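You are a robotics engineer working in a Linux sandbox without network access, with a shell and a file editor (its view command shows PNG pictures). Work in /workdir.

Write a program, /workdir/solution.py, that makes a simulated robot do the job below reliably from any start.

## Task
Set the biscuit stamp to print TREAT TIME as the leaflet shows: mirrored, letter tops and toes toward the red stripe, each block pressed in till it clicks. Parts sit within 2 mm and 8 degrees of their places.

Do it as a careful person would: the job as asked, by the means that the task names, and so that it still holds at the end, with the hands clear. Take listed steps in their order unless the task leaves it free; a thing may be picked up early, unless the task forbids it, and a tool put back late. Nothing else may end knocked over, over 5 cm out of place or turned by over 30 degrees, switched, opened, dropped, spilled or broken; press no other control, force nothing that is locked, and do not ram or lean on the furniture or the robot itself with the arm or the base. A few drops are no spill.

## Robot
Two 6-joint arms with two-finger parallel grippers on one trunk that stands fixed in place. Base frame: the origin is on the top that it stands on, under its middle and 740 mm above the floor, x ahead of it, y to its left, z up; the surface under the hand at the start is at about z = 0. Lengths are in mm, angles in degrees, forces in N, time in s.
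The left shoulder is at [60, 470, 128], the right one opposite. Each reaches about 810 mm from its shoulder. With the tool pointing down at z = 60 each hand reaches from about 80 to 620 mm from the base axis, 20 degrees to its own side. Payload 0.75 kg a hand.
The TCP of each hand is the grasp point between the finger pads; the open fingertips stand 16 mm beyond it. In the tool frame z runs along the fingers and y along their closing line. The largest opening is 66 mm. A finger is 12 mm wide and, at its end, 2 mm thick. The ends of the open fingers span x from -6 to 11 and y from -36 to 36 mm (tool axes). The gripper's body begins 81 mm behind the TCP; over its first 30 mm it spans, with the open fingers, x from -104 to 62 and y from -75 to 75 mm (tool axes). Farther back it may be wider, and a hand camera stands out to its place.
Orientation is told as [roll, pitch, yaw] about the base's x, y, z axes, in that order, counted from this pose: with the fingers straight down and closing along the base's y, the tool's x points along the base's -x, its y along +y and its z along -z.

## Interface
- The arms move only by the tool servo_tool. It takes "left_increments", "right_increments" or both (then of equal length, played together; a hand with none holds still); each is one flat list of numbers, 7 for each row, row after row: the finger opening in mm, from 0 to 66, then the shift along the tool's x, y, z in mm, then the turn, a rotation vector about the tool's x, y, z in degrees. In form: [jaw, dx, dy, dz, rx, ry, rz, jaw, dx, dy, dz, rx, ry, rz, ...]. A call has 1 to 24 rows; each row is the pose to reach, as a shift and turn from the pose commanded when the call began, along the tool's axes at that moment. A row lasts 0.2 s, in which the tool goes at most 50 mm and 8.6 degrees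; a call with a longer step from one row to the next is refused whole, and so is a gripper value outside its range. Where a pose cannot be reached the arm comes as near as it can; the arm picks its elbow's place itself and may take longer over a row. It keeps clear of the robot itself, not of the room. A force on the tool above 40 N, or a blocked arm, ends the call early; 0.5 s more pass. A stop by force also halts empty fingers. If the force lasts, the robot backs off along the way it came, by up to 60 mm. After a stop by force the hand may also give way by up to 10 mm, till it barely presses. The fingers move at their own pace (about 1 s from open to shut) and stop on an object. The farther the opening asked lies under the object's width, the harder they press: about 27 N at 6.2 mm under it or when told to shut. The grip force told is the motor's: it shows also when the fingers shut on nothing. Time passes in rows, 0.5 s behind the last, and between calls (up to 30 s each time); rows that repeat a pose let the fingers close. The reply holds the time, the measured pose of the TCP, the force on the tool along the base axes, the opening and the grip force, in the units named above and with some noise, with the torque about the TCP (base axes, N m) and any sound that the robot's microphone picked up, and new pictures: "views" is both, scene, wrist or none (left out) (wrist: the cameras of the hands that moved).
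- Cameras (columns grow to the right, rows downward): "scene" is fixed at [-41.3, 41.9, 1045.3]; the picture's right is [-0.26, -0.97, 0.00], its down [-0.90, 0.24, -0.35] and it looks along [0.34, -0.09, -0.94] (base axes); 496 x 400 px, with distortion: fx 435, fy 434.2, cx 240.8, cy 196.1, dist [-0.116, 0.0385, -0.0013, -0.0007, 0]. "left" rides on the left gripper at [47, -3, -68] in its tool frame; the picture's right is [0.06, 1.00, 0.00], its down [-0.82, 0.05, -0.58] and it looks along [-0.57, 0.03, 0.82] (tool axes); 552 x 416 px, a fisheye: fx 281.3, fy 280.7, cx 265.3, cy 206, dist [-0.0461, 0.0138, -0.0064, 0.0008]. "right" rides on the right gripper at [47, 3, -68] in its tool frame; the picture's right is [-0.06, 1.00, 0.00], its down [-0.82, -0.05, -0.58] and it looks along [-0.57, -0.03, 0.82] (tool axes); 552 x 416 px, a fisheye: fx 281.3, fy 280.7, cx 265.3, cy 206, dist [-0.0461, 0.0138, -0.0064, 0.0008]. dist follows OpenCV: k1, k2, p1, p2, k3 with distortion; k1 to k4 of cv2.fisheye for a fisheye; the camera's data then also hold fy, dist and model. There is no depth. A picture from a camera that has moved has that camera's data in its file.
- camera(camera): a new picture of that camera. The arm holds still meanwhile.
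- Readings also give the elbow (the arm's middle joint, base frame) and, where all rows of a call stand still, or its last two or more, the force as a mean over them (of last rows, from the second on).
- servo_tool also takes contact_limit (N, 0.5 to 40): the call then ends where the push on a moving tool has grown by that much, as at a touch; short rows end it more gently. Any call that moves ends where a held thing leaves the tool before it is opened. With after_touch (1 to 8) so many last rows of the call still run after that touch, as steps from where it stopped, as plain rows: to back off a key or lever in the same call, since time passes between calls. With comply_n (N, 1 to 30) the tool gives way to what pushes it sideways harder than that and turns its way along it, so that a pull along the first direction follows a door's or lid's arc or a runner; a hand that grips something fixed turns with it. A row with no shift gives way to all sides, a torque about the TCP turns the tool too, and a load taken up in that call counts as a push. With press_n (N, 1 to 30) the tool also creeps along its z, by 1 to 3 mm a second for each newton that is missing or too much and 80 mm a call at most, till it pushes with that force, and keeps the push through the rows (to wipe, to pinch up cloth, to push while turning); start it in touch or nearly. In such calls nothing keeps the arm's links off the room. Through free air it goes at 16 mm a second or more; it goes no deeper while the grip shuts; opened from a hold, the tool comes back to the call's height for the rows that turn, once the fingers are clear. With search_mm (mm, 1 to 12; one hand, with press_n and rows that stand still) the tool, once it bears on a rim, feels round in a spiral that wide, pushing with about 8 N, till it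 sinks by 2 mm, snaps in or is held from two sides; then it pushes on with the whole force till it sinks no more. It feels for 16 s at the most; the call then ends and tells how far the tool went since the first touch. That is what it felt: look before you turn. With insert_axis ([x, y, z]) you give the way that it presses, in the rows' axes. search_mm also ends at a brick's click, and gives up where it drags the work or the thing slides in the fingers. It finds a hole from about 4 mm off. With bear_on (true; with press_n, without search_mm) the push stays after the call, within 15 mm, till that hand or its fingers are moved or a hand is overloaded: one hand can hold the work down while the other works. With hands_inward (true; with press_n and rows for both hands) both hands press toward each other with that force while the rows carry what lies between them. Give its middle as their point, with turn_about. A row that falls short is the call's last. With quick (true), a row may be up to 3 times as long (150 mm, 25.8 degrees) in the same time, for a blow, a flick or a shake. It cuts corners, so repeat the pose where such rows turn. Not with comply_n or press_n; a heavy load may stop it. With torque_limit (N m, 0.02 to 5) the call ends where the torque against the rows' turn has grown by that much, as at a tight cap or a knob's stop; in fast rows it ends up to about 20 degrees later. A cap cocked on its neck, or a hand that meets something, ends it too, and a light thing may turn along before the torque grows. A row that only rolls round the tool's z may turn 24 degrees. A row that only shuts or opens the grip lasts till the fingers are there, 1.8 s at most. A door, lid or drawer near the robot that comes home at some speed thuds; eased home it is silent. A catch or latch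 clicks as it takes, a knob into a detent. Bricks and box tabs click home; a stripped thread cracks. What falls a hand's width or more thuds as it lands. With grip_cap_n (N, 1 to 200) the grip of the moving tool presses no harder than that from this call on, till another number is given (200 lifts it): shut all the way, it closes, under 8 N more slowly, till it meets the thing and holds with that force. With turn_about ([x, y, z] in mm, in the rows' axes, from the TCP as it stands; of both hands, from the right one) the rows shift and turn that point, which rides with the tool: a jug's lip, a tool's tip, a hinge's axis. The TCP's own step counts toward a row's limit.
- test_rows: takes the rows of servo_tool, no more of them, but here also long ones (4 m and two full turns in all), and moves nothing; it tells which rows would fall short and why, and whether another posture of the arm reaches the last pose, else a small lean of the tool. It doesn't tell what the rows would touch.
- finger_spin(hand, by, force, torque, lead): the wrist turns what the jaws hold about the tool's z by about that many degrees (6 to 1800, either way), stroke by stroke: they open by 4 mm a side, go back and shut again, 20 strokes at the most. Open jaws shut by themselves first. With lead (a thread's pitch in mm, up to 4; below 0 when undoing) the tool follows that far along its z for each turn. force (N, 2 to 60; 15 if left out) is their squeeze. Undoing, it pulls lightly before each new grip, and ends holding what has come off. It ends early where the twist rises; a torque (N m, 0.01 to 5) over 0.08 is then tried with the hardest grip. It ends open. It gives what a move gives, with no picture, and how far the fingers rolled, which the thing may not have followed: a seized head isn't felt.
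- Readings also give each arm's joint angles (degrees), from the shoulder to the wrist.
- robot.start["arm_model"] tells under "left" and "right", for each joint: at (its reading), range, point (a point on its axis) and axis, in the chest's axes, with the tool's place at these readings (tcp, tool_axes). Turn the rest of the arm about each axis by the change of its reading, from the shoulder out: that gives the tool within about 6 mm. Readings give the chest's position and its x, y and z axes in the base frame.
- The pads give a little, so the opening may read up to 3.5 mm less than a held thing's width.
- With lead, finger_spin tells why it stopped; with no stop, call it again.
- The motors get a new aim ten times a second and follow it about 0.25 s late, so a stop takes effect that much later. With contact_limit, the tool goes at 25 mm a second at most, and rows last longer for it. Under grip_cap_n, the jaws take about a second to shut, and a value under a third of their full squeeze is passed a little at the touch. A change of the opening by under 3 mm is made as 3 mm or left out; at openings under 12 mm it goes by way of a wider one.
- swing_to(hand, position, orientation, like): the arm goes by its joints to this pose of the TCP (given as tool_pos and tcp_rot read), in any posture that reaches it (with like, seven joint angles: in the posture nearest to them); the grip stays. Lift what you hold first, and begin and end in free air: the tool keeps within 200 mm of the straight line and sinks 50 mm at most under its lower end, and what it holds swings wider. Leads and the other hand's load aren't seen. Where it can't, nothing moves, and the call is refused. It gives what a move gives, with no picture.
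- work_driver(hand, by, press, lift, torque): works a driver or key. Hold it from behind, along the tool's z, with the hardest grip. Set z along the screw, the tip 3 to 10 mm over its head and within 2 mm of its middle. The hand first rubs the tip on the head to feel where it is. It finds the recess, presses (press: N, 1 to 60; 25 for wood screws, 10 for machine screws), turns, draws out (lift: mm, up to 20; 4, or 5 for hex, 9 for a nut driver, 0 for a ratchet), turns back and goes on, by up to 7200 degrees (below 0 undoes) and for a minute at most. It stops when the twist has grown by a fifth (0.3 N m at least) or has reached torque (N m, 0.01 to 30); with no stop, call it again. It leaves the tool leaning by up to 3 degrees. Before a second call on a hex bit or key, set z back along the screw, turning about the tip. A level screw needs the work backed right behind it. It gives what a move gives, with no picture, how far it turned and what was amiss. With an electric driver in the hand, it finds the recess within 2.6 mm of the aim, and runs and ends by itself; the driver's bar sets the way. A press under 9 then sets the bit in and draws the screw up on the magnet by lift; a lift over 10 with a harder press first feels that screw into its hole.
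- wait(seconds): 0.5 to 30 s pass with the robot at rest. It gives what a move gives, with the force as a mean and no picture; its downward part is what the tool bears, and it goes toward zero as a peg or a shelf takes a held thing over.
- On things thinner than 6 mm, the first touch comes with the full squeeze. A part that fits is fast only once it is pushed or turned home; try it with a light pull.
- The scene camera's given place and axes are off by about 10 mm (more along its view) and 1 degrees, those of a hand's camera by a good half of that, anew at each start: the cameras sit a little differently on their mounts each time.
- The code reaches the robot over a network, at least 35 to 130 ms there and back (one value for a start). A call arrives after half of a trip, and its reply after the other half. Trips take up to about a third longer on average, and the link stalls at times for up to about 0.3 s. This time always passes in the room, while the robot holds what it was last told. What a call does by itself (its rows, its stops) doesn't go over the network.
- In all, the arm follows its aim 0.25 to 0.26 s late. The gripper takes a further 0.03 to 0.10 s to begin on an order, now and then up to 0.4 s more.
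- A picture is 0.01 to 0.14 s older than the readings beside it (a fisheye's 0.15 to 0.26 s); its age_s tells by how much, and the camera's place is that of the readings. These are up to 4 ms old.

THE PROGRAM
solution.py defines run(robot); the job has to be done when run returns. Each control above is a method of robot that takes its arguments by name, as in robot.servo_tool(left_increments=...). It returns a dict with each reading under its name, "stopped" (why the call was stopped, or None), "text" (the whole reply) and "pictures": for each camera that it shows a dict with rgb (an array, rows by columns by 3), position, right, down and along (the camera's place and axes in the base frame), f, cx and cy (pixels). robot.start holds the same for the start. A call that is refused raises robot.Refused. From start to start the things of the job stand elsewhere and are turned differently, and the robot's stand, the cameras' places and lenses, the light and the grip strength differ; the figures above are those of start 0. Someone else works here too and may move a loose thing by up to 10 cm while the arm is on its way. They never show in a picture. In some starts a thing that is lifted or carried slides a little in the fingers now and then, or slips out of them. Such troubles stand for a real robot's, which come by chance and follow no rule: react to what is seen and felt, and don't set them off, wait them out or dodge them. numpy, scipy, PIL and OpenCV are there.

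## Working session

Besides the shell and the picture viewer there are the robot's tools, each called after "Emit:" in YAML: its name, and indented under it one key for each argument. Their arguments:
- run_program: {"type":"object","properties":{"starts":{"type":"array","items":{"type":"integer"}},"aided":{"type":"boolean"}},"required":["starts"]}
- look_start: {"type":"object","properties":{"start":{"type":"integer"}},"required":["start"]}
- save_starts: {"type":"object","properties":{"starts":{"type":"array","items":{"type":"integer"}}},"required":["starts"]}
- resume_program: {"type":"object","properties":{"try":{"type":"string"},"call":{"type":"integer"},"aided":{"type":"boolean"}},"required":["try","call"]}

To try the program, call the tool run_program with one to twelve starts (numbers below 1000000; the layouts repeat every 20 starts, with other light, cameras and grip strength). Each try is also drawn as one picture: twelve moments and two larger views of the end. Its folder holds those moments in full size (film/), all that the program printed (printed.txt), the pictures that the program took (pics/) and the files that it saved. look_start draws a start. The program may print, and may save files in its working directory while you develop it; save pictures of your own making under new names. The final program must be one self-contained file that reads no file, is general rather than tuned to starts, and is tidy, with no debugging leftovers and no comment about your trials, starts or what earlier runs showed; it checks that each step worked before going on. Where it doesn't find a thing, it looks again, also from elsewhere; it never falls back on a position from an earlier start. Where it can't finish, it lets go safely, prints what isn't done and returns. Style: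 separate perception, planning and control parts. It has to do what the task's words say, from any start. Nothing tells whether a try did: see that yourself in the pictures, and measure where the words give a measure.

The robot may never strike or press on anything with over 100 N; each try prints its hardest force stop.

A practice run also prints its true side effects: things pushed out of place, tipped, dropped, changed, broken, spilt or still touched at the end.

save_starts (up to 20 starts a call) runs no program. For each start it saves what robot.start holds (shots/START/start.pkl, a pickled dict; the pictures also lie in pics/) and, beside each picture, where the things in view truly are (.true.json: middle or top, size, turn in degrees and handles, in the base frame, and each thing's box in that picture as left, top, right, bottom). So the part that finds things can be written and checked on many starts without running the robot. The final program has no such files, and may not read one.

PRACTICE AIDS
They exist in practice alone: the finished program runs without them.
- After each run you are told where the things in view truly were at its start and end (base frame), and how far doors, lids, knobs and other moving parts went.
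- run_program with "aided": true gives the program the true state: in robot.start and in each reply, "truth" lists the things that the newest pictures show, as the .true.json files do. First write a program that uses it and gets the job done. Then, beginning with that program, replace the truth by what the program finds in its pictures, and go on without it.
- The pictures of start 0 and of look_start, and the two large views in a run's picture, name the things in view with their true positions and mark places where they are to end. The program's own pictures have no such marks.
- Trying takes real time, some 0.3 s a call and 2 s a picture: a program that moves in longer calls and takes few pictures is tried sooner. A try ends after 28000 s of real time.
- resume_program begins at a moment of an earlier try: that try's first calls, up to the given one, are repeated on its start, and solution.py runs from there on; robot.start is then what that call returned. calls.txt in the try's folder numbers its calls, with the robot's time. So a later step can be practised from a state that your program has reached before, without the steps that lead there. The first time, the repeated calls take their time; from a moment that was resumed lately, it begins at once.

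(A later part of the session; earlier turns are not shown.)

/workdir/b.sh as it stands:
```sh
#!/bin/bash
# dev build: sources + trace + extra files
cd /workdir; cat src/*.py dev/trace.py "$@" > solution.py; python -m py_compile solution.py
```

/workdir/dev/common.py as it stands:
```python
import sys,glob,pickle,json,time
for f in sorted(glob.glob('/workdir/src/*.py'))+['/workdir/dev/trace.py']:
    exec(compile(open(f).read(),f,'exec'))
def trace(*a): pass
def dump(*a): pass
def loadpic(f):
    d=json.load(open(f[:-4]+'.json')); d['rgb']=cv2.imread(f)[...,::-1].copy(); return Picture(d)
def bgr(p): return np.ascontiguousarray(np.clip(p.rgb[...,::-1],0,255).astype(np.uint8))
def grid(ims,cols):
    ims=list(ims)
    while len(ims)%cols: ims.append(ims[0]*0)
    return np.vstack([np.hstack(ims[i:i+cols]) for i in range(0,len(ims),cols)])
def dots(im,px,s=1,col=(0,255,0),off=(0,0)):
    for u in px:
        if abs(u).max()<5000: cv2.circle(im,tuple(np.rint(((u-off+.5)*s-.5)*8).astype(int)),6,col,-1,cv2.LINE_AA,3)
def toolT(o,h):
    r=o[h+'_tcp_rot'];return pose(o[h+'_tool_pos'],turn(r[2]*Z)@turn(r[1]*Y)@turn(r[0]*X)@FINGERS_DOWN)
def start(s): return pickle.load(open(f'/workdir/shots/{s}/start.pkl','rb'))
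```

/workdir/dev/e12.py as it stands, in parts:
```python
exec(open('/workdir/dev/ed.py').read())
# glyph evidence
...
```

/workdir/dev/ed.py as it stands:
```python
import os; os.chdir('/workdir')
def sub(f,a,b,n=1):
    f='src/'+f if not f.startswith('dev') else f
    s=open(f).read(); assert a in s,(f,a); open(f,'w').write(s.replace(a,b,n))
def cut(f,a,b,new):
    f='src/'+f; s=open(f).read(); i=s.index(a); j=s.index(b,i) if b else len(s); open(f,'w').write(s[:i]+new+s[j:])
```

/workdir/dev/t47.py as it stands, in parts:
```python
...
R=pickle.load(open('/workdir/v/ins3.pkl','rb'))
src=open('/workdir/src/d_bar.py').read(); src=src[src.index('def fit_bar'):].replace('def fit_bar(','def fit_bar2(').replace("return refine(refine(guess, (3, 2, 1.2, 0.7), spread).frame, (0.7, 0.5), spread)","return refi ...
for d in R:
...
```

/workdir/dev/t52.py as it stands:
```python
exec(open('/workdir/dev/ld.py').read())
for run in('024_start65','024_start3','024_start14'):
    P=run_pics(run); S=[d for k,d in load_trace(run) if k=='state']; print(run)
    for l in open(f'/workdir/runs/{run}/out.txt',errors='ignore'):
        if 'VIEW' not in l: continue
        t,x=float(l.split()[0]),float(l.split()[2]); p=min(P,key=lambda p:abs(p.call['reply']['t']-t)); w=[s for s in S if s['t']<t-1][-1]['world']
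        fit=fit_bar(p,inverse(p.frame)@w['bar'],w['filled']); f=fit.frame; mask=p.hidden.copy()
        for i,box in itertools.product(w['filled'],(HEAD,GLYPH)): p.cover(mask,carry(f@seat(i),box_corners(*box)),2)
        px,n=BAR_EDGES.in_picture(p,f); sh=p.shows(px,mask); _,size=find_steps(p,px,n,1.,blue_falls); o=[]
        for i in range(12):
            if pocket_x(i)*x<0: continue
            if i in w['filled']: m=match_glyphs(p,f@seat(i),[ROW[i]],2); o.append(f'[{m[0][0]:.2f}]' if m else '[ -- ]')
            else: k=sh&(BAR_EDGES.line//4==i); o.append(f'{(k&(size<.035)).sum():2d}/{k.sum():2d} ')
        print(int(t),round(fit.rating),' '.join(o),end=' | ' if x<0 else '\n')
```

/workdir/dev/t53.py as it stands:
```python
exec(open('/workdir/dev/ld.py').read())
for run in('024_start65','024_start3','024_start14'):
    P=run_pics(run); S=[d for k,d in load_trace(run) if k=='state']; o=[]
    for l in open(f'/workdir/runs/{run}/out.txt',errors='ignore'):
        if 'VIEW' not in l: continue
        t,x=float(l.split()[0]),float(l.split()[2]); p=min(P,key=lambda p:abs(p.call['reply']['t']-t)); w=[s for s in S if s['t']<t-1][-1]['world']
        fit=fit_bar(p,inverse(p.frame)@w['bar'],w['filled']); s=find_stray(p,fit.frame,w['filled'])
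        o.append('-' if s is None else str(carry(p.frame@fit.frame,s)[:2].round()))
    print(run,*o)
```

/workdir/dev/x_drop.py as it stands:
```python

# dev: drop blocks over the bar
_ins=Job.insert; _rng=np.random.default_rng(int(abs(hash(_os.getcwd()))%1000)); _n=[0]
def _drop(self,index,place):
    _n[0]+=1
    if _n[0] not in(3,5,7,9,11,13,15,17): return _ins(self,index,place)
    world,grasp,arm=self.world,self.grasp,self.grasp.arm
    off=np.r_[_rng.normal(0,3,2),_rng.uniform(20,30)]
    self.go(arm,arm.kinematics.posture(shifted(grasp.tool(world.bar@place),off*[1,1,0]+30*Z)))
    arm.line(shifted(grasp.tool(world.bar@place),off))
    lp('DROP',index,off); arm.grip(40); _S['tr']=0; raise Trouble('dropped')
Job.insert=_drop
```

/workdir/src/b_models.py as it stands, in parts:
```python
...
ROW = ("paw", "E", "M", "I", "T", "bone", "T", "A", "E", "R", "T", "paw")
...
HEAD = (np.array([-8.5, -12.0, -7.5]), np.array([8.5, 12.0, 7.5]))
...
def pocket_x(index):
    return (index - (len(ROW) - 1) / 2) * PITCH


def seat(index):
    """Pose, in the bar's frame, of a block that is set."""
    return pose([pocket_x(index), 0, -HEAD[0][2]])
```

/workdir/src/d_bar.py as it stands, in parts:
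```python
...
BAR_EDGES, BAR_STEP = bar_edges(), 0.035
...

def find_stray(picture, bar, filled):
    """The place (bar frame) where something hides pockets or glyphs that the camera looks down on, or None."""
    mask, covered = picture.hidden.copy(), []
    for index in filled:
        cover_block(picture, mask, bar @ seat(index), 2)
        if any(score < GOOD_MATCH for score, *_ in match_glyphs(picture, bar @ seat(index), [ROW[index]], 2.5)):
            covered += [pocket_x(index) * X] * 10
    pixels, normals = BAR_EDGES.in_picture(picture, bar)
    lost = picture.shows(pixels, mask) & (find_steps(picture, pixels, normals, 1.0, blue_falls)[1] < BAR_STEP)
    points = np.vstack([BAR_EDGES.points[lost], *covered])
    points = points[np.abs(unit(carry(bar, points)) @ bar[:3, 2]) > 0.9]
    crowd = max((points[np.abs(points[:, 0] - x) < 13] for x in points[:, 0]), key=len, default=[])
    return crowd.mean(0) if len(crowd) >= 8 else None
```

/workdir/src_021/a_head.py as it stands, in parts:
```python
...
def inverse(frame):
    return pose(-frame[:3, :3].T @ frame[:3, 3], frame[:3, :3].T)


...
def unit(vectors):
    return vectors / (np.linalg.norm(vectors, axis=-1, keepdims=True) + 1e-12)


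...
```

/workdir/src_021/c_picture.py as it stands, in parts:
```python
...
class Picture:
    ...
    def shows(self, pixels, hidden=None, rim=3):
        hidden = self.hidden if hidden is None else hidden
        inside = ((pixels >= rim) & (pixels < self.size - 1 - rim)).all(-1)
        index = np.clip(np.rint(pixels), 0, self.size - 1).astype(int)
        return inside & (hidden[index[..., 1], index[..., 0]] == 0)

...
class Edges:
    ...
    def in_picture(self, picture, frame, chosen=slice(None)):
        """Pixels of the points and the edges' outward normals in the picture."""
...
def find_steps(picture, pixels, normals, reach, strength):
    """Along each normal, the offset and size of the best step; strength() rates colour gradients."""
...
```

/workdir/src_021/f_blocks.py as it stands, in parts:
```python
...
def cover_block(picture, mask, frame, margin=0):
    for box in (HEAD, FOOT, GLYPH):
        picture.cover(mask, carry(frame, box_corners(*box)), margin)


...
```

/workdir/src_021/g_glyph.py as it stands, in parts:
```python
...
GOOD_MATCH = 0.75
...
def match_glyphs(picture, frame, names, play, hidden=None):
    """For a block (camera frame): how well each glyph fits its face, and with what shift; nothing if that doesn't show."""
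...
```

```bash
cd /workdir && cat dev/ld.py dev/trace.py | head -150; time python dev/t52.py
```

```text
exec(open('/workdir/dev/common.py').read())
import os
def load_trace(run):
    L=[]
    with open(f'/workdir/runs/{run}/trace.pkl','rb') as f:
        while True:
            try: L.append(pickle.load(f))
            except EOFError: break
    return L
def run_pics(run,final=True):
    """pictures of a run with the calibrated frames"""
    L=load_trace(run); s=int(run.split('start')[1].split('_')[0])
    st=start(s) if s<20 else [d for t,d in L if t=='start'][0]
    calls=[d for t,d in L if t=='call' and d['pics']]
    out=[]
    for h in('left','right'):
        fs=sorted(glob.glob(f'/workdir/runs/{run}/pics/*_{h}.png'),key=lambda f:int(os.path.basename(f).split('_')[0]))[1:]
        cs=[c for c in calls if h in c['pics']]
        k=Kinematics(st,h)
        for f,c in zip(fs,cs):
            cal=Calibration(k,(cs[-1] if final else c)['mount']); cal.values=(cs[-1] if final else c)['cal']
            p=loadpic(f); p.name=os.path.basename(f)[:-4]; p.hand=h; p.joints=c['joints']; p.frame=cal.camera(p.joints); p.tool=k.forward(p.joints+cal.offsets); p.opening=c['reply'][h+'_opening']; p.call=c; p.mount=cal.mount()
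            cover_fingers(p,cal.mount(),p.opening); out.append(p)
    return sorted(out,key=lambda p:int(p.name.split('_')[0]))
def crop(p,centre,r,s):
    c=np.rint(centre).astype(int); im=cv2.copyMakeBorder(bgr(p),r,r,r,r,0)
    c=np.clip(c,0,p.size-1)
    return cv2.resize(im[c[1]:c[1]+2*r,c[0]:c[0]+2*r],None,fx=s,fy=s,interpolation=cv2.INTER_CUBIC),c-r
def saved_pics(f='/workdir/v/pics013.pkl'):
    out=[]
    for d in pickle.load(open(f,'rb')):
        p=Picture.__new__(Picture); p.__dict__.update(d)
        if 'held' in d: h=Fit(None); h.__dict__.update(d['held']); p.held=h
        out.append(p)
    return out
def wake(p):
    p.rgb=p.rgb.astype(np.float32); p.smooth=cv2.GaussianBlur(p.rgb,(0,0),.7); return p


import pickle as _pk, time as _tm, os as _os
_S=dict(t=0,n=0,cpu=_tm.process_time())
def lp(*a):
    with open('out.txt','a') as f: print(f"{_S['t']:.0f}",*[np.round(x,2) if isinstance(x,(np.ndarray,float,np.floating)) else x for x in a],file=f)
def dump(tag,obj):
    with open('trace.pkl','ab') as f: _pk.dump((tag,obj),f)
def _shot(tag,p,frame,text):
    _os.makedirs('dbg',exist_ok=True); r=70; s=2
    fr=inverse(p.frame)@frame; c=np.clip(np.rint(p.project(fr[:3,3])).astype(int),0,p.size-1)
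    im=cv2.copyMakeBorder(np.clip(p.rgb[...,::-1],0,255).astype(np.uint8),r,r,r,r,0)[c[1]:c[1]+2*r,c[0]:c[0]+2*r]
    im=cv2.resize(im,None,fx=s,fy=s,interpolation=cv2.INTER_CUBIC); ol,cr=BLOCK_EDGES.seen_from(fr); px=p.project(carry(fr,BLOCK_EDGES.points))
    for m,col in((ol,(0,255,0)),(cr,(255,0,0))):
        for u in px[m]: cv2.circle(im,tuple(int(v) for v in np.rint(((u-c+r+.5)*s-.5)*8)),5,col,-1,cv2.LINE_AA,3)
    cv2.putText(im,f"{_S['t']:.0f} {tag} {text}",(2,12),0,.42,(0,255,255)); _S['k']=_S.get('k',0)+1
    cv2.imwrite(f"dbg/{_S['k']:04d}_{tag}.jpg",im)
def _pack(o):
    return {k:v for k,v in o.__dict__.items() if k!='sighted'}
def trace(kind,*a):
    if kind=='call':
        arm,aims,opt=a; _S['t']=arm.reply['t']
        r={k:v for k,v in arm.reply.items() if k not in('pictures','truth')}
        dump('call',dict(hand=arm.hand,aims=np.array(aims),opt=opt,reply=r,joints=arm.joints,cal=arm.calibration.values,mount=arm.calibration.seen_mount,pics=list(arm.reply.get('pictures',{}))))
        if r['stopped'] or r.get('heard'): lp('   !',r['stopped'],r.get('heard'),r.get(f'the {arm.hand} tool went since the first touch',''))
    elif kind=='start': dump('start',{k:v if k!='pictures' else {h:dict(d,rgb=np.zeros((4,4,3))) for h,d in v.items()} for k,v in a[0].items()})
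    elif kind=='state':
        j=a[0]; w=j.world
        if _S['t']>2600 or _S.get('tr',0)>12 or _os.path.exists('/workdir/STOP'): raise Trouble('dev abort')
        arms=[dict({k:v for k,v in m.__dict__.items() if k not in('robot','reply','kinematics','calibration')},cal=(m.calibration.values,m.calibration.seen_mount)) for m in j.arms]
        dump('state',dict(t=_S['t'],arms=arms,world={k:v for k,v in w.__dict__.items() if k!='blocks'},blocks=[_pack(b) for b in w.blocks],held=j.held and _pack(j.held),
            grasp=j.grasp and (j.arms.index(j.grasp.arm),j.grasp.hold,j.grasp.width,j.grasp.cramped),unparked=[j.arms.index(m) for m in j.unparked],rest={k:v for k,v in j.__dict__.items() if k not in('robot','arms','world','held','grasp','unparked')}))
        lp('--',len(w.filled),'set',sum(b.sure for b in w.blocks),'sure',sum(not b.sure for b in w.blocks),'unsure','held' if j.held else '','cpu',round(_tm.process_time()-_S['cpu']))
    elif kind=='glyph':
        p,b,found=a; e=unit((inverse(b.frame)@p.frame)[:3,3])
        if e[2]>.55: lp('  glyph',found,[(round(float(x),2),n,int(t)) for x,n,t in getattr(read_glyph,'matches',[])[:2]],'e',e[2])
    elif kind=='identify':
        p,f,spot=a; lp('  identify',spot[:2],rest_of(f.frame),f.frame[:3,3],f.rating,'whole',shows_whole(p,f.frame[:3,3])); _shot('id',p,f.frame,f'{rest_of(f.frame)} {f.rating:.2f}')
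    elif kind=='refit':
        p,f,fr=a; lp('  refit',f.frame[:3,3],'moved',f.frame[:3,3]-fr[:3,3],angle_between(f.frame,fr),'rating',f.rating,f.support); _shot('refit',p,f.frame,f'{f.rating:.2f} {f.support:.2f}')
    elif kind=='held':
        p,f,h=a; lp('  held',f.frame[:3,3],'moved',f.frame[:3,3]-h[:3,3],turn_vector(f.frame[:3,:3]@h[:3,:3].T),'rating',f.rating,f.support); _shot('held',p,p.tool@f.frame,f'{f.rating:.2f} {f.support:.2f}')
    elif kind=='bar':
        p,f,b=a; lp('  bar',untwist(inverse(b)@p.frame@f.frame),f.support,f.count,'marks',getattr(f,'marks',0),'rating',round(f.rating))
    elif kind=='seat':
        p,fr,i,found,cl=a; lp('SEAT',i,ROW[i],found,[(round(float(x),2),n,int(t)) for x,n,t in getattr(read_glyph,'matches',[])[:2]],'clicked',cl); _shot('seat',p,fr,f'{i} {found} {cl}')
    elif kind=='at':
        m,T=a; lp('  at',m.tool[:3,3]-T[:3,3],angle_between(m.tool,T),'F',m.force,'op',m.opening,m.reply[m.hand+'_grasp_force'])
    elif kind=='dip':
        m,T=a; lp('  dip',(inverse(T)@m.tool)[:3,3]*[1,1,-1],'F',m.force,'clicked',m.clicked)
    elif kind=='mark':
        if a[0] is not None and a[1] is not None: lp('  mark',a[0]-a[1])
    elif kind=='plan':
        b,g=a; T=g.tool(b.frame); lp('PLAN',g.arm.hand,rest_of(b.frame),b.glyph,b.position,'width',g.width,'lean',round(np.degrees(np.arcsin(T[2,0]))),'yaw',round(heading(T[:3,1])-90),'att',b.attempts,'cramped',g.cramped)
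    elif kind=='setdown':
        s=a[0]; lp(' SETDOWN',rest_of(s.frame),s.frame[:3,3],'lean',round(np.degrees(np.arcsin(s.tool[2,0]))),'yaw',round(heading(s.tool[:3,1])-90),'onward',s.onward,'cost',s.cost)
    else: lp(kind,*a); _S['tr']=_S.get('tr',0)+(kind=='TROUBLE')
np.set_printoptions(precision=2,suppress=True,linewidth=170)
def restore(robot,run,t):
    L=[]
    with open(f'/workdir/runs/{run}/trace.pkl','rb') as f:
        while True:
            try: L.append(_pk.load(f))
            except EOFError: break
    d=min((o for k,o in L if k=='state'),key=lambda o:abs(o['t']-t))
    class R: start=[o for k,o in L if k=='start'][0]
    dump('start',R.start)
    j=Job(R); j.robot=robot
    def blk(b):
        o=Block(b['frame']); o.__dict__.update(b); return o
    for m,s in zip(j.arms,d['arms']):
        m.calibration.values,m.calibration.seen_mount=s.pop('cal'); m.__dict__.update(s); m.robot=robot
    j.world.__dict__.update(d['world']); j.world.blocks=[blk(b) for b in d['blocks']]; j.held=d['held'] and blk(d['held'])
    j.grasp=d['grasp'] and Grasp(j.arms[d['grasp'][0]],*d['grasp'][1:]); j.unparked=[j.arms[i] for i in d['unparked']]; j.__dict__.update(d['rest']); _S['t']=d['t']
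    return j
024_start65
341 326  0/11  [0.93]  0/10  [0.93]  0/16   0/20  | 343 318  0/20   0/20   0/17  [0.95]  0/14   0/20 
453 239  0/18  [0.98]  0/ 4  [0.97]  0/ 8   0/20  | 455 164  0/17  [0.97]  0/ 9  [0.95]  0/ 8   0/20 
605 290  0/12  [0.93]  0/ 8  [0.93]  2/19   0/20  | 607 287  0/13  [0.93] [0.94] [0.95]  0/14   0/20 
714 292  0/12  [0.93]  0/ 7  [0.94]  0/16   0/20  | 716 288  0/13  [0.94] [0.92] [0.95]  0/14   0/20 
769 161  0/ 6  [0.92]  0/ 3  [0.98]  0/14   0/20  | 771 229  0/ 6  [0.90] [0.95] [0.96]  0/17   0/20 
839 296  0/12  [0.93]  0/10  [0.94]  1/18   0/20  | 841 290  0/13  [0.94] [0.95] [0.96]  0/14   0/20 
904 227  0/12  [0.94]  0/11  [0.94]  2/17   0/20  | 906 233  0/13  [0.93] [0.93] [0.93]  3/14  14/20 
024_start3
357 343  0/13  [0.93]  1/17   0/20   0/20   0/20  | 360 346  0/20   0/17  [0.96] [0.96]  0/12   0/20 
484 179  0/ 2  [0.92]  0/14   0/10  [0.96]  0/14  | 486 228  0/20   0/ 6  [0.93] [0.95]  0/14   0/20 
648 279  0/14  [0.94]  0/14   0/14  [0.98]  0/13  | 650 279  0/20   0/16  [0.96] [0.95]  0/ 6  [0.96]
709 283  0/14  [0.95]  0/14   0/15  [0.97]  0/13  | 711 278  0/20   0/17  [0.95] [0.96]  0/ 6  [0.96]
789 280  0/14  [0.95]  0/16   0/14  [0.97]  0/13  | 792 282  0/20   0/15  [0.95] [0.96]  0/ 6  [0.96]
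851 281  0/14  [0.95]  0/16   0/17  [0.95]  0/13  | 854 277  0/20   0/17  [0.94] [0.94]  0/ 6  [0.95]
1000 149  0/ 7  [0.89]  0/14   0/11  [0.94]  0/19  | 1005 153 17/20   9/16  [0.92] [0.93]  0/ 6  [0.92]
024_start14
413 278  0/20   0/14  [0.91] [0.88]  0/14   0/20  | 415 283  0/20   8/20  16/17  [0.94]  0/13   0/20 
545 202  0/20   0/14  [0.98] [0.99]  0/ 8   0/14  | 548 124 [0.98]  1/12   7/14  [0.96]  0/ 8   0/20 
724 167 [0.98]  0/ 8  [0.98] [0.99]  0/ 8   0/14  | 726 119 [0.98]  2/12   7/14  [0.96]  0/ 8   0/20 
792 90 [0.96]  0/ 2  [0.96] [0.99]  0/15   0/14  | 796 211 [0.97]  7/18  13/15  [0.96]  0/13   0/20 
856 115 [0.98]  0/ 8  [0.98] [0.99]  3/ 8   8/14  | 859 118 [0.98]  2/12  14/17  [0.97]  0/ 8   0/20 
977 118 [0.91]  1/10  [0.90] [0.90] 13/14  12/14  | 979 141 [0.95]  7/16  17/17  [0.94]  0/13   0/20 
1049 121 [0.98]  0/11  [0.97] [0.99]  4/ 8   8/14  | 1052 114 [0.98]  2/12  10/15  [0.97]  0/ 8   0/20 
real	0m8.768s
user	0m7.509s
sys	0m1.315s
```

```bash
cd /workdir && cat > dev/e90.py <<'EOF'
exec(open('/workdir/dev/ed.py').read())
s=open('/workdir/src/d_bar.py').read()
i=s.index('def find_stray')
s=s[:i]+'''def find_stray(picture, bar, filled):
    """The place (bar frame) of something that lies on the bar and hides a pocket or a glyph, or None."""
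    mask, covered, eye = picture.hidden.copy(), [], inverse(bar)[:3, 3]
    for index in filled:
        cover_block(picture, mask, bar @ seat(index), 2)
        if any(score < GOOD_MATCH for score, *_ in match_glyphs(picture, bar @ seat(index), [ROW[index]], 2.5)):
            covered += [pocket_x(index) * X] * 10
    pixels, normals = BAR_EDGES.in_picture(picture, bar)
    lost = picture.shows(pixels, mask) & (find_steps(picture, pixels, normals, 1.0, blue_falls)[1] < BAR_STEP)
    points = np.vstack([BAR_EDGES.points[lost & (BAR_EDGES.line < 4 * len(ROW))], *covered])
    points = points[unit(eye - points)[:, 2] > 0.75]
    crowd = max((points[np.abs(points[:, 0] - x) < 13] for x in points[:, 0]), key=len, default=[])
    if len(crowd) < 7:
        return None
    return (crowd.mean(0) + (eye - crowd.mean(0)) * HEAD[1][0] / eye[2]) * [1, 1, 0]


'''
open('/workdir/src/d_bar.py','w').write(s)
EOF
python dev/e90.py; cat dev/common.py | head -20; python dev/t53.py
```

```text
import sys,glob,pickle,json,time
for f in sorted(glob.glob('/workdir/src/*.py'))+['/workdir/dev/trace.py']:
    exec(compile(open(f).read(),f,'exec'))
def trace(*a): pass
def dump(*a): pass
def loadpic(f):
    d=json.load(open(f[:-4]+'.json')); d['rgb']=cv2.imread(f)[...,::-1].copy(); return Picture(d)
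def bgr(p): return np.ascontiguousarray(np.clip(p.rgb[...,::-1],0,255).astype(np.uint8))
def grid(ims,cols):
    ims=list(ims)
    while len(ims)%cols: ims.append(ims[0]*0)
    return np.vstack([np.hstack(ims[i:i+cols]) for i in range(0,len(ims),cols)])
def dots(im,px,s=1,col=(0,255,0),off=(0,0)):
    for u in px:
        if abs(u).max()<5000: cv2.circle(im,tuple(np.rint(((u-off+.5)*s-.5)*8).astype(int)),6,col,-1,cv2.LINE_AA,3)
def toolT(o,h):
    r=o[h+'_tcp_rot'];return pose(o[h+'_tool_pos'],turn(r[2]*Z)@turn(r[1]*Y)@turn(r[0]*X)@FINGERS_DOWN)
def start(s): return pickle.load(open(f'/workdir/shots/{s}/start.pkl','rb'))
024_start65 - - - - - - - - - - - - - [230. -69.]
024_start3 - - - - - - - - - - - - [281. -31.] [283. -34.]
024_start14 [286. -47.] [285. -52.] - [283. -50.] - [282. -49.] - [288. -50.] [285.  10.] [288. -49.] [284.   8.] [286. -52.] [285.   9.] [286. -49.]
```

```bash
cd /workdir && rm -f STOP && ./b.sh dev/x_drop.py
```

```text
(no output)
```

Emit:
run_program:
  starts: [14,3,65]

```text
start 14: the program ran to its end; ended at 2115 s after 1301 calls; force stops 0; side effects: none; picture: runs/025_start14/film.png
truly, at the start (base frame, mm): type block middle [344.0, -111.0, 21.0], turned 34.0 degrees; type block middle [418.0, 20.0, 21.0], turned 50.0 degrees; type block middle [422.0, -299.0, 21.0], turned 108.0 degrees; type block middle [400.0, 152.0, 21.0], turned 0.0 degrees; type block middle [191.0, 247.0, 21.0], turned -62.0 degrees; type block middle [207.0, 77.0, 21.0], turned -79.0 degrees; type block middle [221.0, 27.0, 21.0], turned 113.0 degrees; type block middle [228.0, -151.0, 21.0], turned -125.0 degrees; type block middle [331.0, -318.0, 21.0], turned 151.0 degrees; type block middle [353.0, 39.0, 21.0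], turned -123.0 degrees; type block middle [357.0, -29.0, 21.0], turned -60.0 degrees; type block middle [362.0, 88.0, 21.0], turned 127.0 degrees; stamp bar middle [283.0, -20.0, 28.0], turned -90.0 degrees; stamp parts board middle [335.0, -20.0, 10.0], turned -90.0 degrees; stamp leaflet middle [640.0, -200.0, 133.0], turned -82.0 degrees; carton leaflet middle [681.0, 310.0, 133.0], turned 90.0 degrees
truly, at the end (base frame, mm): type block middle [282.0, -119.0, 49.0], turned -90.0 degrees; type block middle [282.0, 61.0, 49.0], turned -90.0 degrees; type block middle [282.0, 43.0, 49.0], turned -90.0 degrees; type block middle [282.0, 25.0, 49.0], turned 90.0 degrees; type block middle [282.0, 7.0, 49.0], turned -90.0 degrees; type block middle [282.0, -11.0, 49.0], turned 90.0 degrees; type block middle [282.0, -29.0, 49.0], turned -90.0 degrees; type block middle [282.0, -47.0, 50.0], turned -89.0 degrees; type block middle [282.0, -65.0, 49.0], turned -90.0 degrees; type block middle [282.0, -83.0, 49.0], turned -90.0 degrees; type block middle [282.0, -101.0, 49.0], turned -90.0 degrees; type block middle [282.0, 79.0, 49.0], turned -90.0 degrees
truly, parts that move: brown carton front top flap turns from 90 (shut) to 0 (open) degrees: 0 at the start, 0 to 0 on the way, 0 at the end
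Trying again: dropped.
Trying again: dropped.
Trying again: dropped.
Trying again: dropped.
Trying again: dropped.
Trying again: dropped.
Trying again: dropped.
Trying again: dropped.
Not done: the right block hasn't clicked into pocket 8 (A).

start 3: the program ran to its end; ended at 2290 s after 1393 calls; force stops 0; side effects: none; picture: runs/025_start3/film.png
truly, at the start (base frame, mm): type block middle [334.0, 22.0, 21.0], turned 130.0 degrees; type block middle [415.0, 197.0, 21.0], turned 53.0 degrees; type block middle [296.0, -278.0, 21.0], turned -16.0 degrees; type block middle [381.0, -108.0, 21.0], turned 22.0 degrees; type block middle [255.0, 178.0, 21.0], turned 11.0 degrees; type block middle [188.0, -295.0, 21.0], turned 83.0 degrees; type block middle [153.0, 140.0, 12.0], turned -155.0 degrees; type block middle [248.0, -309.0, 21.0], turned 157.0 degrees; type block middle [405.0, -326.0, 21.0], turned -76.0 degrees; type block middle [408.0, -11.0, 21.0], turned -27.0 degrees; type block middle [426.0, -67.0, 21.0], turned 65.0 degrees; type block middle [454.0, 107.0, 21.0], turned 176.0 degrees; stamp bar middle [283.0, -20.0, 28.0], turned -90.0 degrees; stamp parts board middle [335.0, -20.0, 10.0], turned -90.0 degrees; stamp leaflet middle [659.0, -140.0, 133.0], turned -83.0 degrees; carton leaflet middle [681.0, 310.0, 133.0], turned 90.0 degrees
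truly, at the end (base frame, mm): type block middle [196.0, -20.0, 21.0], turned -174.0 degrees; type block middle [283.0, 62.0, 49.0], turned -91.0 degrees; type block middle [283.0, 44.0, 49.0], turned -90.0 degrees; type block middle [283.0, 26.0, 49.0], turned -91.0 degrees; type block middle [283.0, 8.0, 49.0], turned -90.0 degrees; type block middle [283.0, -10.0, 49.0], turned 90.0 degrees; type block middle [282.0, -100.0, 49.0], turned -90.0 degrees; type block middle [283.0, -46.0, 50.0], turned -91.0 degrees; type block middle [282.0, -64.0, 49.0], turned -90.0 degrees; type block middle [282.0, -82.0, 49.0], turned -90.0 degrees; type block middle [283.0, -28.0, 49.0], turned -91.0 degrees; type block middle [298.0, 82.0, 55.0], turned -93.0 degrees
Trying again: dropped.
Trying again: dropped.
Trying again: dropped.
Trying again: dropped.
Trying again: dropped.
Trying again: dropped.
Trying again: dropped.
Trying again: dropped.
Not done: the right block hasn't clicked into pocket 1 (paw), 8 (A), 12 (paw).

start 65: the program ran to its end; ended at 1521 s after 938 calls; force stops 0; side effects: none; picture: runs/025_start65/film.png
truly, at the start (base frame, mm): type block middle [293.0, -99.0, 21.0], turned 51.0 degrees; type block middle [380.0, 172.0, 21.0], turned 43.0 degrees; type block middle [382.0, -227.0, 21.0], turned 68.0 degrees; type block middle [369.0, -39.0, 21.0], turned -51.0 degrees; type block middle [150.0, 50.0, 21.0], turned -151.0 degrees; type block middle [134.0, -85.0, 21.0], turned 84.0 degrees; type block middle [178.0, -27.0, 21.0], turned 89.0 degrees; type block middle [154.0, -256.0, 21.0], turned 6.0 degrees; type block middle [252.0, -228.0, 21.0], turned 134.0 degrees; type block middle [338.0, -79.0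, 21.0], turned 109.0 degrees; type block middle [406.0, 28.0, 21.0], turned -166.0 degrees; type block middle [327.0, 14.0, 21.0], turned 163.0 degrees; stamp parts board middle [285.0, 30.0, 10.0], turned -90.0 degrees; stamp bar middle [233.0, 30.0, 28.0], turned -90.0 degrees; stamp leaflet middle [612.0, -93.0, 133.0], turned -91.0 degrees; carton leaflet middle [631.0, 360.0, 133.0], turned 90.0 degrees
truly, at the end (base frame, mm): type block middle [232.0, 129.0, 49.0], turned -90.0 degrees; type block middle [232.0, 111.0, 49.0], turned -90.0 degrees; type block middle [232.0, 93.0, 49.0], turned -90.0 degrees; type block middle [232.0, 75.0, 49.0], turned -90.0 degrees; type block middle [232.0, 21.0, 49.0], turned -90.0 degrees; type block middle [232.0, 39.0, 49.0], turned -90.0 degrees; type block middle [232.0, -51.0, 49.0], turned -90.0 degrees; type block middle [232.0, 3.0, 49.0], turned -90.0 degrees; type block middle [232.0, -15.0, 49.0], turned -90.0 degrees; type block middle [232.0, -33.0, 49.0], turned -90.0 degrees; type block middle [232.0, 57.0, 49.0], turned -90.0 degrees; type block middle [232.0, -69.0, 49.0], turned -89.0 degrees
Trying again: dropped.
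Trying again: dropped.
Trying again: dropped.
Trying again: dropped.
Trying again: dropped.
Trying again: dropped.
Trying again: dropped.
Trying again: dropped.
The stamp is set.
```

```bash
cd /workdir && for s in 14 3 65; do echo == $s; grep -a "DROP\|PINCH\|stray\|laid\|TROUBLE\|SEAT\|proof" runs/025_start$s/out.txt | grep -av "proof.*None" | cut -c1-130 | grep -av "TROUBLE dropped" | awk '{printf "%s; ", $0} END {print ""}' | cut -c1-3500; done
```

```text
== 14
200 SEAT 9 R ('R', False) [(0.96, 'R', 0), (0.57, 'M', 1)] clicked True; 268 SEAT 2 M ('M', False) [(0.98, 'M', 0), (0.69, 'M', 1)] clicked True; 313 DROP 3 [-0.49 -1.65 23.78]; 321 stray [-30.14  -3.63   0.  ]; 321 PINCH left [285.34  16.7   43.43] [285.27  20.2   63.43]; 338 laid [455.37  92.29  31.87] [-7.2  7.8  6.7]; 405 SEAT 3 I ('I', False) [(1.0, 'I', 0), (0.83, 'T', 0)] clicked True; 454 DROP 8 [ 2.04  3.48 25.62]; 469 stray None; 477 stray [40.5  -0.24  0.  ]; 477 PINCH right [290.39 -52.82  43.52] [290.31 -49.32  63.52]; 495 laid [208.41 -30.55  31.91] [-1.  -2.3  7.4]; 536 SEAT 8 E ('E', False) [(0.97, 'E', 0), (0.54, 'R', 0)] clicked True; 604 DROP 6 [-3.4  -0.79 28.92]; 644 PINCH right [346.93  -7.84  12.  ] [350.43  -7.77  48.  ]; 662 laid [427.44 -71.67  41.82] [6.3 7.  7. ]; 740 SEAT 6 T ('T', False) [(0.97, 'T', 0), (0.83, 'I', 0)] clicked True; 801 DROP 7 [ 0.73  0.97 22.35]; 876 SEAT 11 paw ('paw', False) [(0.99, 'paw', 0), (0.39, 'A', 1)] clicked True; 944 DROP 4 [ 2.51 -7.28 21.54]; 956 stray [-21.19   1.35   0.  ]; 956 PINCH left [290.38   8.4   43.49] [290.45   4.9   63.49]; 974 laid [207.71 -20.03  32.4 ] [ 0.2 -2.3 13.6]; 1010 SEAT 4 T ('T', False) [(0.99, 'T', 0), (0.82, 'I', 0)] clicked True; 1064 DROP 0 [-0.45  3.2  27.52]; 1074 stray [-91.01  -6.27   0.  ]; 1074 PINCH left [280.8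   79.34  43.3 ] [280.72  82.84  63.3 ]; 1092 laid [377.17 111.79  31.3 ] [ 0.9 -1.  13.2]; 1157 SEAT 0 paw ('paw', False) [(0.98, 'paw', 0), (0.39, 'bone', 0)] clicked True; 1213 DROP 5 [ 0.76  2.03 27.36]; 1222 stray [-10.55  -3.38   0.  ]; 1222 PINCH left [285.16  -0.92  43.35] [285.08   2.58  73.35]; 1236 laid [383.98  92.94  49.87] [ 5.3 -6.5  8.6]; 1271 SEAT 5 bone ('bone', False) [(1.0, 'bone', 0), (0.62, 'T', 1)] clicked True; 1338 DROP 1 [-0.54 -0.01 29.07]; 1348 stray [-82.28  -9.59   0.  ]; 1348 PINCH left [276.42  71.04  44.53] [276.5   67.54  69.53]; 1364 laid [205.65  43.94  37.92] [-0.1  0.4 16.4]; 1444 SEAT 1 E ('E', False) [(0.99, 'E', 0), (0.57, 'R', 0)] clicked True; 1526 SEAT 10 T ('T', False) [(0.99, 'T', 0), (0.84, 'I', 0)] clicked True; 1541 stray None; 1549 stray None; 1628 stray None; 1637 stray None; 1688 stray None; 1696 stray None; 1746 stray None; 1754 stray None; 1814 stray None; 1822 stray None; 1881 stray None; 1889 stray None; 1942 stray None; 1950 stray None; 1998 stray None; 2006 stray None; 2059 stray None; 2067 stray None; 
== 3
188 SEAT 8 E ('E', False) [(0.99, 'E', 0), (0.51, 'R', 0)] clicked True; 244 SEAT 9 R ('R', False) [(0.98, 'R', 0), (0.62, 'M', 1)] clicked True; 286 DROP 1 [ 1.05 -5.36 24.17]; 294 stray [-83.82   0.45   0.  ]; 294 PINCH left [287.21  61.4   42.97] [287.21  57.9   62.97]; 309 laid [378.76  72.12  37.49] [ 0.   2.8 10.5]; 363 SEAT 1 E ('E', False) [(0.97, 'E', 0), (0.54, 'R', 0)] clicked True; 416 DROP 11 [ 0.01 -3.69 22.97]; 430 stray None; 438 stray [89.79  0.18  0.  ]; 438 PINCH right [ 286.43 -112.13   43.55] [ 286.45 -108.63   63.55]; 453 laid [206.06 -95.68  31.8 ] [-0.2 -0.3 14.8]; 513 SEAT 4 T ('T', False) [(0.97, 'T', 0), (0.82, 'I', 0)] clicked True; 593 DROP 6 [ 0.98 -3.67 20.3 ]; 609 stray None; 617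 stray [23.09  1.23  0.  ]; 617 PINCH right [287.77 -44.15  43.74] [287.79 -40.65  63.74]; 634 laid [203.9   24.05  36.37] [0.5 1.8 9.4]; 703 SEAT 6 T ('T', False) [(0.97, 'T', 0), (0.83, 'I', 0)] clicked True; 753 DROP 3 [ 5.23  2.04 27.65]; 768 stray [-56.78  -1.87   0.  ]; 768 PINCH left [285.02  35.53  43.44] [285.    32.03  63.44]; 784 laid [202.59  11.97  34.42] [-1.9  1.6 12.1]; 972 SEAT 10 T ('T', False) [(0.98, 'T', 0), (0.84, 'I', 0)] clicked True; 1024 DROP 5 [ 3.94  0.66 20.46]; 1041 stray None; 1049 stray None; 1166 SEAT 2 M ('M', False) [(0.96, 'M', 0), (0.67, 'M', 1)] clicked True; 1208 DROP 7 [ 3.05 -1.76 26.17]; 1224 stray None; 1232 stray None; 1413 SEAT 3 I ('I', False) [(0.98, 'I', 0), (0.82, 'T', 1)] clicked True; 1466 DROP 0 [-5.28  0.65 22.05]; 1478 stray [-10.28  -2.6    0.  ]; 1478 PINCH left [284.12 -11.85  43.26] [284.14  -8.35  73.26]; 1494 laid [381.7   19.92  48.23] [-4.   7.2  6. ]; 1533 SEAT 5 bone ('bone', False) [(0.98, 'bone', 0), (0.67, 'T', 0)] clicked True; 1696 stray [-105.46   -1.16    0.  ]; 1696 PINCH left [285.54  83.76  42.14] [285.53  80.26  62.14]; 1713 laid [209.4   71.15  32.99] [-2.2  3.7  9.6]; 1730 DROP 0 [-4.08  2.8  21.89]; 1738 stray None; 1746 stray None; 1803 stray None; 1811 stray None; 1924 stray None; 1933 stray None; 1984 stray None; 1992 stray None; 2068 stray None; 2076 stray None; 2150 stray None; 2158 stray None; 2218 stray None; 2226 stray None; 
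== 65
184 SEAT 9 R ('R', False) [(0.98, 'R', 0), (0.6, 'M', 1)] clicked True; 239 SEAT 1 E ('E', False) [(0.99, 'E', 0), (0.56, 'R', 0)] clicked True; 290 DROP 8 [ 2.01  0.35 24.6 ]; 347 SEAT 3 I ('I', False) [(0.99, 'I', 0), (0.83, 'T', 0)] clicked True; 387 DROP 7 [-1.9  -0.56 20.28]; 402 stray None; 411 stray [16.18  0.55  0.  ]; 411 PINCH right [233.91   9.14  42.54] [233.95  12.64  62.54]; 432 laid [358.67 -50.71  30.48] [ 0.2  0.2 14.6]; 484 SEAT 7 A ('A', False) [(0.98, 'A', 0), (0.37, 'paw', 1)] clicked True; 540 DROP 2 [-2.97 -1.91 22.46]; 549 stray [-63.82  -5.29   0.  ]; 549 PINCH left [228.61  89.35  42.85] [228.57  85.85  72.85]; 564 laid [328.61  98.66  42.35] [-2.3  3.9 10.6]; 598 SEAT 2 M ('M', False) [(0.98, 'M', 0), (0.66, 'M', 1)] clicked True; 649 DROP 11 [ 0.7   1.96 24.78]; 711 SEAT 11 paw ('paw', False) [(0.99, 'paw', 0), (0.4, 'bone', 0)] clicked True; 775 DROP 4 [ 4.   -1.61 20.56]; 784 stray [-10.51   4.03   0.  ]; 784 PINCH left [237.33  36.63  43.27] [237.29  33.13  63.27]; 800 laid [328.36  40.22  31.85] [ 0.7 -0.6 14.7]; 862 SEAT 6 T ('T', False) [(0.99, 'T', 0), (0.83, 'I', 0)] clicked True; 929 DROP 8 [ 2.33 -4.22 29.67]; 1033 SEAT 8 E ('E', False) [(0.98, 'E', 0), (0.56, 'R', 0)] clicked True; 1101 DROP 5 [-4.84  1.1  29.06]; 1202 SEAT 0 paw ('paw', False) [(0.99, 'paw', 0), (0.39, 'bone', 0)] clicked True; 1298 DROP 5 [ 1.63  1.01 23.88]; 1344 SEAT 5 bone ('bone', False) [(1.0, 'bone', 0), (0.61, 'T', 0)] clicked True; 1417 SEAT 4 T ('T', False) [(0.99, 'T', 0), (0.81, 'I', 0)] clicked True; 1498 SEAT 10 T ('T', False) [(0.99, 'T', 0), (0.82, 'I', 0)] clicked True; 1516 proof 0 ('paw', False); 1516 proof 1 ('E', False); 1516 proof 2 ('M', False); 1516 proof 3 ('I', False); 1516 proof 4 ('T', False); 1516 proof 5 ('bone', False); 1516 proof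 6 ('T', False); 1516 proof 7 ('A', False); 1516 proof 8 ('E', False); 1516 proof 9 ('R', False); 1516 proof 10 ('T', False); 1516 proof 3 ('I', False); 1516 proof 4 ('T', False); 1516 proof 5 ('bone', False); 1516 proof 6 ('T', False); 1516 proof 7 ('A', False); 1516 proof 8 ('E', False); 1516 proof 9 ('R', False); 1516 proof 10 ('T', False); 1516 proof 11 ('paw', False); 
```

```bash
cd /workdir && grep -a "PLAN\|SETDOWN\|TROUBLE\|^[0-9]* --" runs/025_start3/out.txt | awk '$1>430' | grep -a "paw\|TROUBLE\|SETDOWN" | cut -c1-140 | head -60; tail -50 runs/025_start3/out.txt | cut -c1-150
```

```text
473  SETDOWN upright [246.55 158.13  26.5 ] lean 40 yaw 0 onward True cost 67.6
531  SETDOWN upright [201.83 -61.92  26.5 ] lean -48 yaw -40 onward True cost 72.49
540  SETDOWN flat [201.83 -61.92  20.5 ] lean 23 yaw -20 onward True cost 1030.65
563  SETDOWN upright [441.83 -61.62  26.5 ] lean -48 yaw -20 onward True cost 67.63
594 TROUBLE dropped
663  SETDOWN upright [201.73  18.08  26.5 ] lean 40 yaw 0 onward True cost 58.5
723  SETDOWN upright [ 381.88 -101.7    26.5 ] lean -48 yaw -220 onward True cost 63.95
730  SETDOWN upright [381.85 -81.7   26.5 ] lean -48 yaw -220 onward True cost 57.29
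754 TROUBLE dropped
804  SETDOWN upright [201.7   38.08  26.5 ] lean -48 yaw 40 onward True cost 59.68
810  SETDOWN flat [201.7   38.08  20.5 ] lean 22 yaw 40 onward True cost 1031.83
840  SETDOWN flat [201.8  -41.92  20.5 ] lean 0 yaw -180 onward True cost 1049.84
858  SETDOWN flat [201.78 -21.92  20.5 ] lean -20 yaw -180 onward True cost 1043.86
876  SETDOWN flat [201.68  58.08  20.5 ] lean 0 yaw -160 onward True cost 1036.69
903  SETDOWN on edge [201.58 138.08  24.  ] lean 0 yaw -20 onward True cost 1046.17
923  SETDOWN upright [366.78 -21.72  26.5 ] lean 40 yaw 80 onward True cost 96.19
982  SETDOWN flat [ 201.95 -161.92   20.5 ] lean 0 yaw -60 onward True cost 1048.3
1000  SETDOWN upright [ 201.9  -121.92   26.5 ] lean -48 yaw -60 onward True cost 63.66
1025 TROUBLE dropped
1100  SETDOWN flat [ 307.03 -221.79   20.5 ] lean 1 yaw -20 onward True cost 1042.9
1118  SETDOWN upright [ 307.   -201.79   26.5 ] lean 40 yaw -20 onward True cost 67.7
1179  SETDOWN upright [ 277.03 -221.83   26.5 ] lean -48 yaw -60 onward True cost 81.84
1209 TROUBLE dropped
1280 PLAN left flat paw [201.99 -21.9   20.5 ] width 24.0 lean 32 yaw -1 att 3 cramped 0
1314  SETDOWN flat [201.68  58.08  20.5 ] lean 0 yaw 0 onward True cost 1035.62
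1322 PLAN right flat paw [203.14 -22.28  21.97] width 24.0 lean 0 yaw 0 att 4 cramped 0
1331  SETDOWN flat [201.78 -21.92  20.5 ] lean 0 yaw 0 onward True cost 1021.07
1348  SETDOWN flat [201.68  58.08  20.5 ] lean -19 yaw 0 onward True cost 1032.69
1374  SETDOWN upright [201.68  58.08  26.5 ] lean -48 yaw 40 onward True cost 61.1
1425  SETDOWN flat [366.6  118.28  20.5 ] lean -20 yaw 0 onward True cost 1041.27
1443  SETDOWN upright [381.6 118.3  26.5] lean -48 yaw 60 onward True cost 68.11
1468 TROUBLE dropped
1533 PLAN left flat paw [201.82 -22.22  20.5 ] width 24.0 lean -20 yaw 0 att 5 cramped 0
1545  SETDOWN flat [201.78 -21.92  20.5 ] lean -19 yaw 0 onward True cost 1024.23
1553 PLAN left flat paw [202.08 -22.43  20.5 ] width 24.0 lean 20 yaw 0 att 6 cramped 0
1565  SETDOWN flat [201.78 -21.92  20.5 ] lean 19 yaw 0 onward True cost 1017.2
1573 PLAN right flat paw [201.2  -21.57  20.5 ] width 24.0 lean 20 yaw -181 att 7 cramped 0
1593  SETDOWN flat [201.75  -1.92  20.5 ] lean 19 yaw -180 onward True cost 1031.93
1600 PLAN left flat paw [201.6   -0.77  20.5 ] width 25.0 lean 0 yaw -91 att 8 cramped 0
1619  SETDOWN flat [201.78 -21.92  20.5 ] lean 0 yaw -80 onward True cost 1031.27
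1627 PLAN left flat paw [202.3  -22.94  20.5 ] width 25.0 lean -20 yaw -80 att 9 cramped 0
1635  SETDOWN flat [201.78 -21.92  20.5 ] lean -20 yaw -80 onward True cost 1029.58
1643 PLAN right flat paw [202.26 -22.58  20.5 ] width 25.0 lean 0 yaw -260 att 10 cramped 0
1662  SETDOWN flat [201.78 -21.92  20.5 ] lean 0 yaw -260 onward True cost 1029.66
1671 PLAN right flat paw [202.2  -22.03  20.5 ] width 25.0 lean -20 yaw -260 att 11 cramped 0
1680  SETDOWN flat [201.78 -21.92  20.5 ] lean -20 yaw -260 onward True cost 1030.84
1718 PLAN left upright paw [208.45  73.44  27.89] width 24.0 lean 0 yaw -90 att 0 cramped 0
1731 TROUBLE dropped
2058 -- 9 set 1 sure 0 unsure  cpu 109
2068   bar [ 0.37  0.29 -0.08  0.26 -0.07  0.04] 0.78 73 marks (8, 1) rating 136
2068 stray None
2076   bar [ 0.02  0.01  0.49  0.28 -0.12  0.01] 0.96 95 marks (9, 0) rating 199
2076 stray None
2105 -- 9 set 1 sure 9 unsure  cpu 109
2110 -- 9 set 1 sure 8 unsure  cpu 109
2112 -- 9 set 1 sure 7 unsure  cpu 109
2114 -- 9 set 1 sure 6 unsure  cpu 109
2117   identify [373.4  295.22] upright [393.54 282.07  14.43] 0.24 whole False
2117 -- 9 set 1 sure 5 unsure  cpu 110
2120   identify [246.9  297.97] on edge [255.15 284.61  11.98] -0.67 whole False
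2120   identify [359.4  337.97] on edge [377.33 333.56  11.94] -0.33 whole False
2120 -- 9 set 1 sure 4 unsure  cpu 110
2122   identify [264.83 323.5 ] inverted [263.1  326.38  10.34] -0.62 whole False
2122 -- 9 set 1 sure 3 unsure  cpu 111
2126   identify [139.15 157.5 ] upright [127.75 125.65  14.5 ] -1.0 whole False
2126   identify [154.15 200.  ] flat [147.8  183.56  20.5 ] -1.0 whole False
2126 -- 9 set 1 sure 2 unsure  cpu 111
2129 -- 9 set 1 sure 1 unsure  cpu 111
2140 -- 9 set 1 sure 0 unsure  cpu 111
2150   bar [ 0.09 -0.06 -0.11  0.14  0.02  0.02] 0.79 77 marks (7, 2) rating 116
2150 stray None
2158   bar [-0.24  0.11  0.44  0.3   0.07  0.03] 0.96 93 marks (8, 1) rating 173
2158 stray None
2191 -- 9 set 1 sure 6 unsure  cpu 112
2195   identify [169.38 -86.87] flat [168.32 -96.37  20.56] 0.2 whole False
2195 -- 9 set 1 sure 5 unsure  cpu 112
2204 -- 9 set 1 sure 4 unsure  cpu 112
2206 -- 9 set 1 sure 3 unsure  cpu 112
2208 -- 9 set 1 sure 2 unsure  cpu 112
2211   identify [339.41 295.  ] upright [342.66 286.41  26.66] 0.23 whole False
2211 -- 9 set 1 sure 1 unsure  cpu 113
2214   identify [206.44 300.1 ] flat [195.11 296.45  20.38] -0.12 whole False
2214 -- 9 set 1 sure 0 unsure  cpu 113
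2218   bar [ 0.04 -0.01 -0.04 -0.03  0.16 -0.24] 0.72 66 marks (7, 2) rating 100
2218 stray None
2226   bar [-0.32 -0.18  0.25  0.29 -0.01  0.09] 0.93 91 marks (8, 1) rating 168
2226 stray None
2257 -- 9 set 1 sure 5 unsure  cpu 114
2261   identify [322.    62.94] upright [313.76  63.99  27.06] 0.45 whole False
2261 -- 9 set 1 sure 5 unsure  cpu 114
2265 -- 9 set 1 sure 4 unsure  cpu 114
2268 -- 9 set 1 sure 3 unsure  cpu 114
2270 -- 9 set 1 sure 2 unsure  cpu 114
2272   identify [290.28 302.81] flat [294.5  289.25  20.57] -0.08 whole False
2272   identify [250.28 305.31] on edge [242.68 292.36  24.25] -0.55 whole False
2272   identify [152.78 387.81] flat [135.38 371.33   8.44] -0.13 whole False
2272 -- 9 set 1 sure 1 unsure  cpu 115
2284 -- 9 set 1 sure 0 unsure  cpu 115
```

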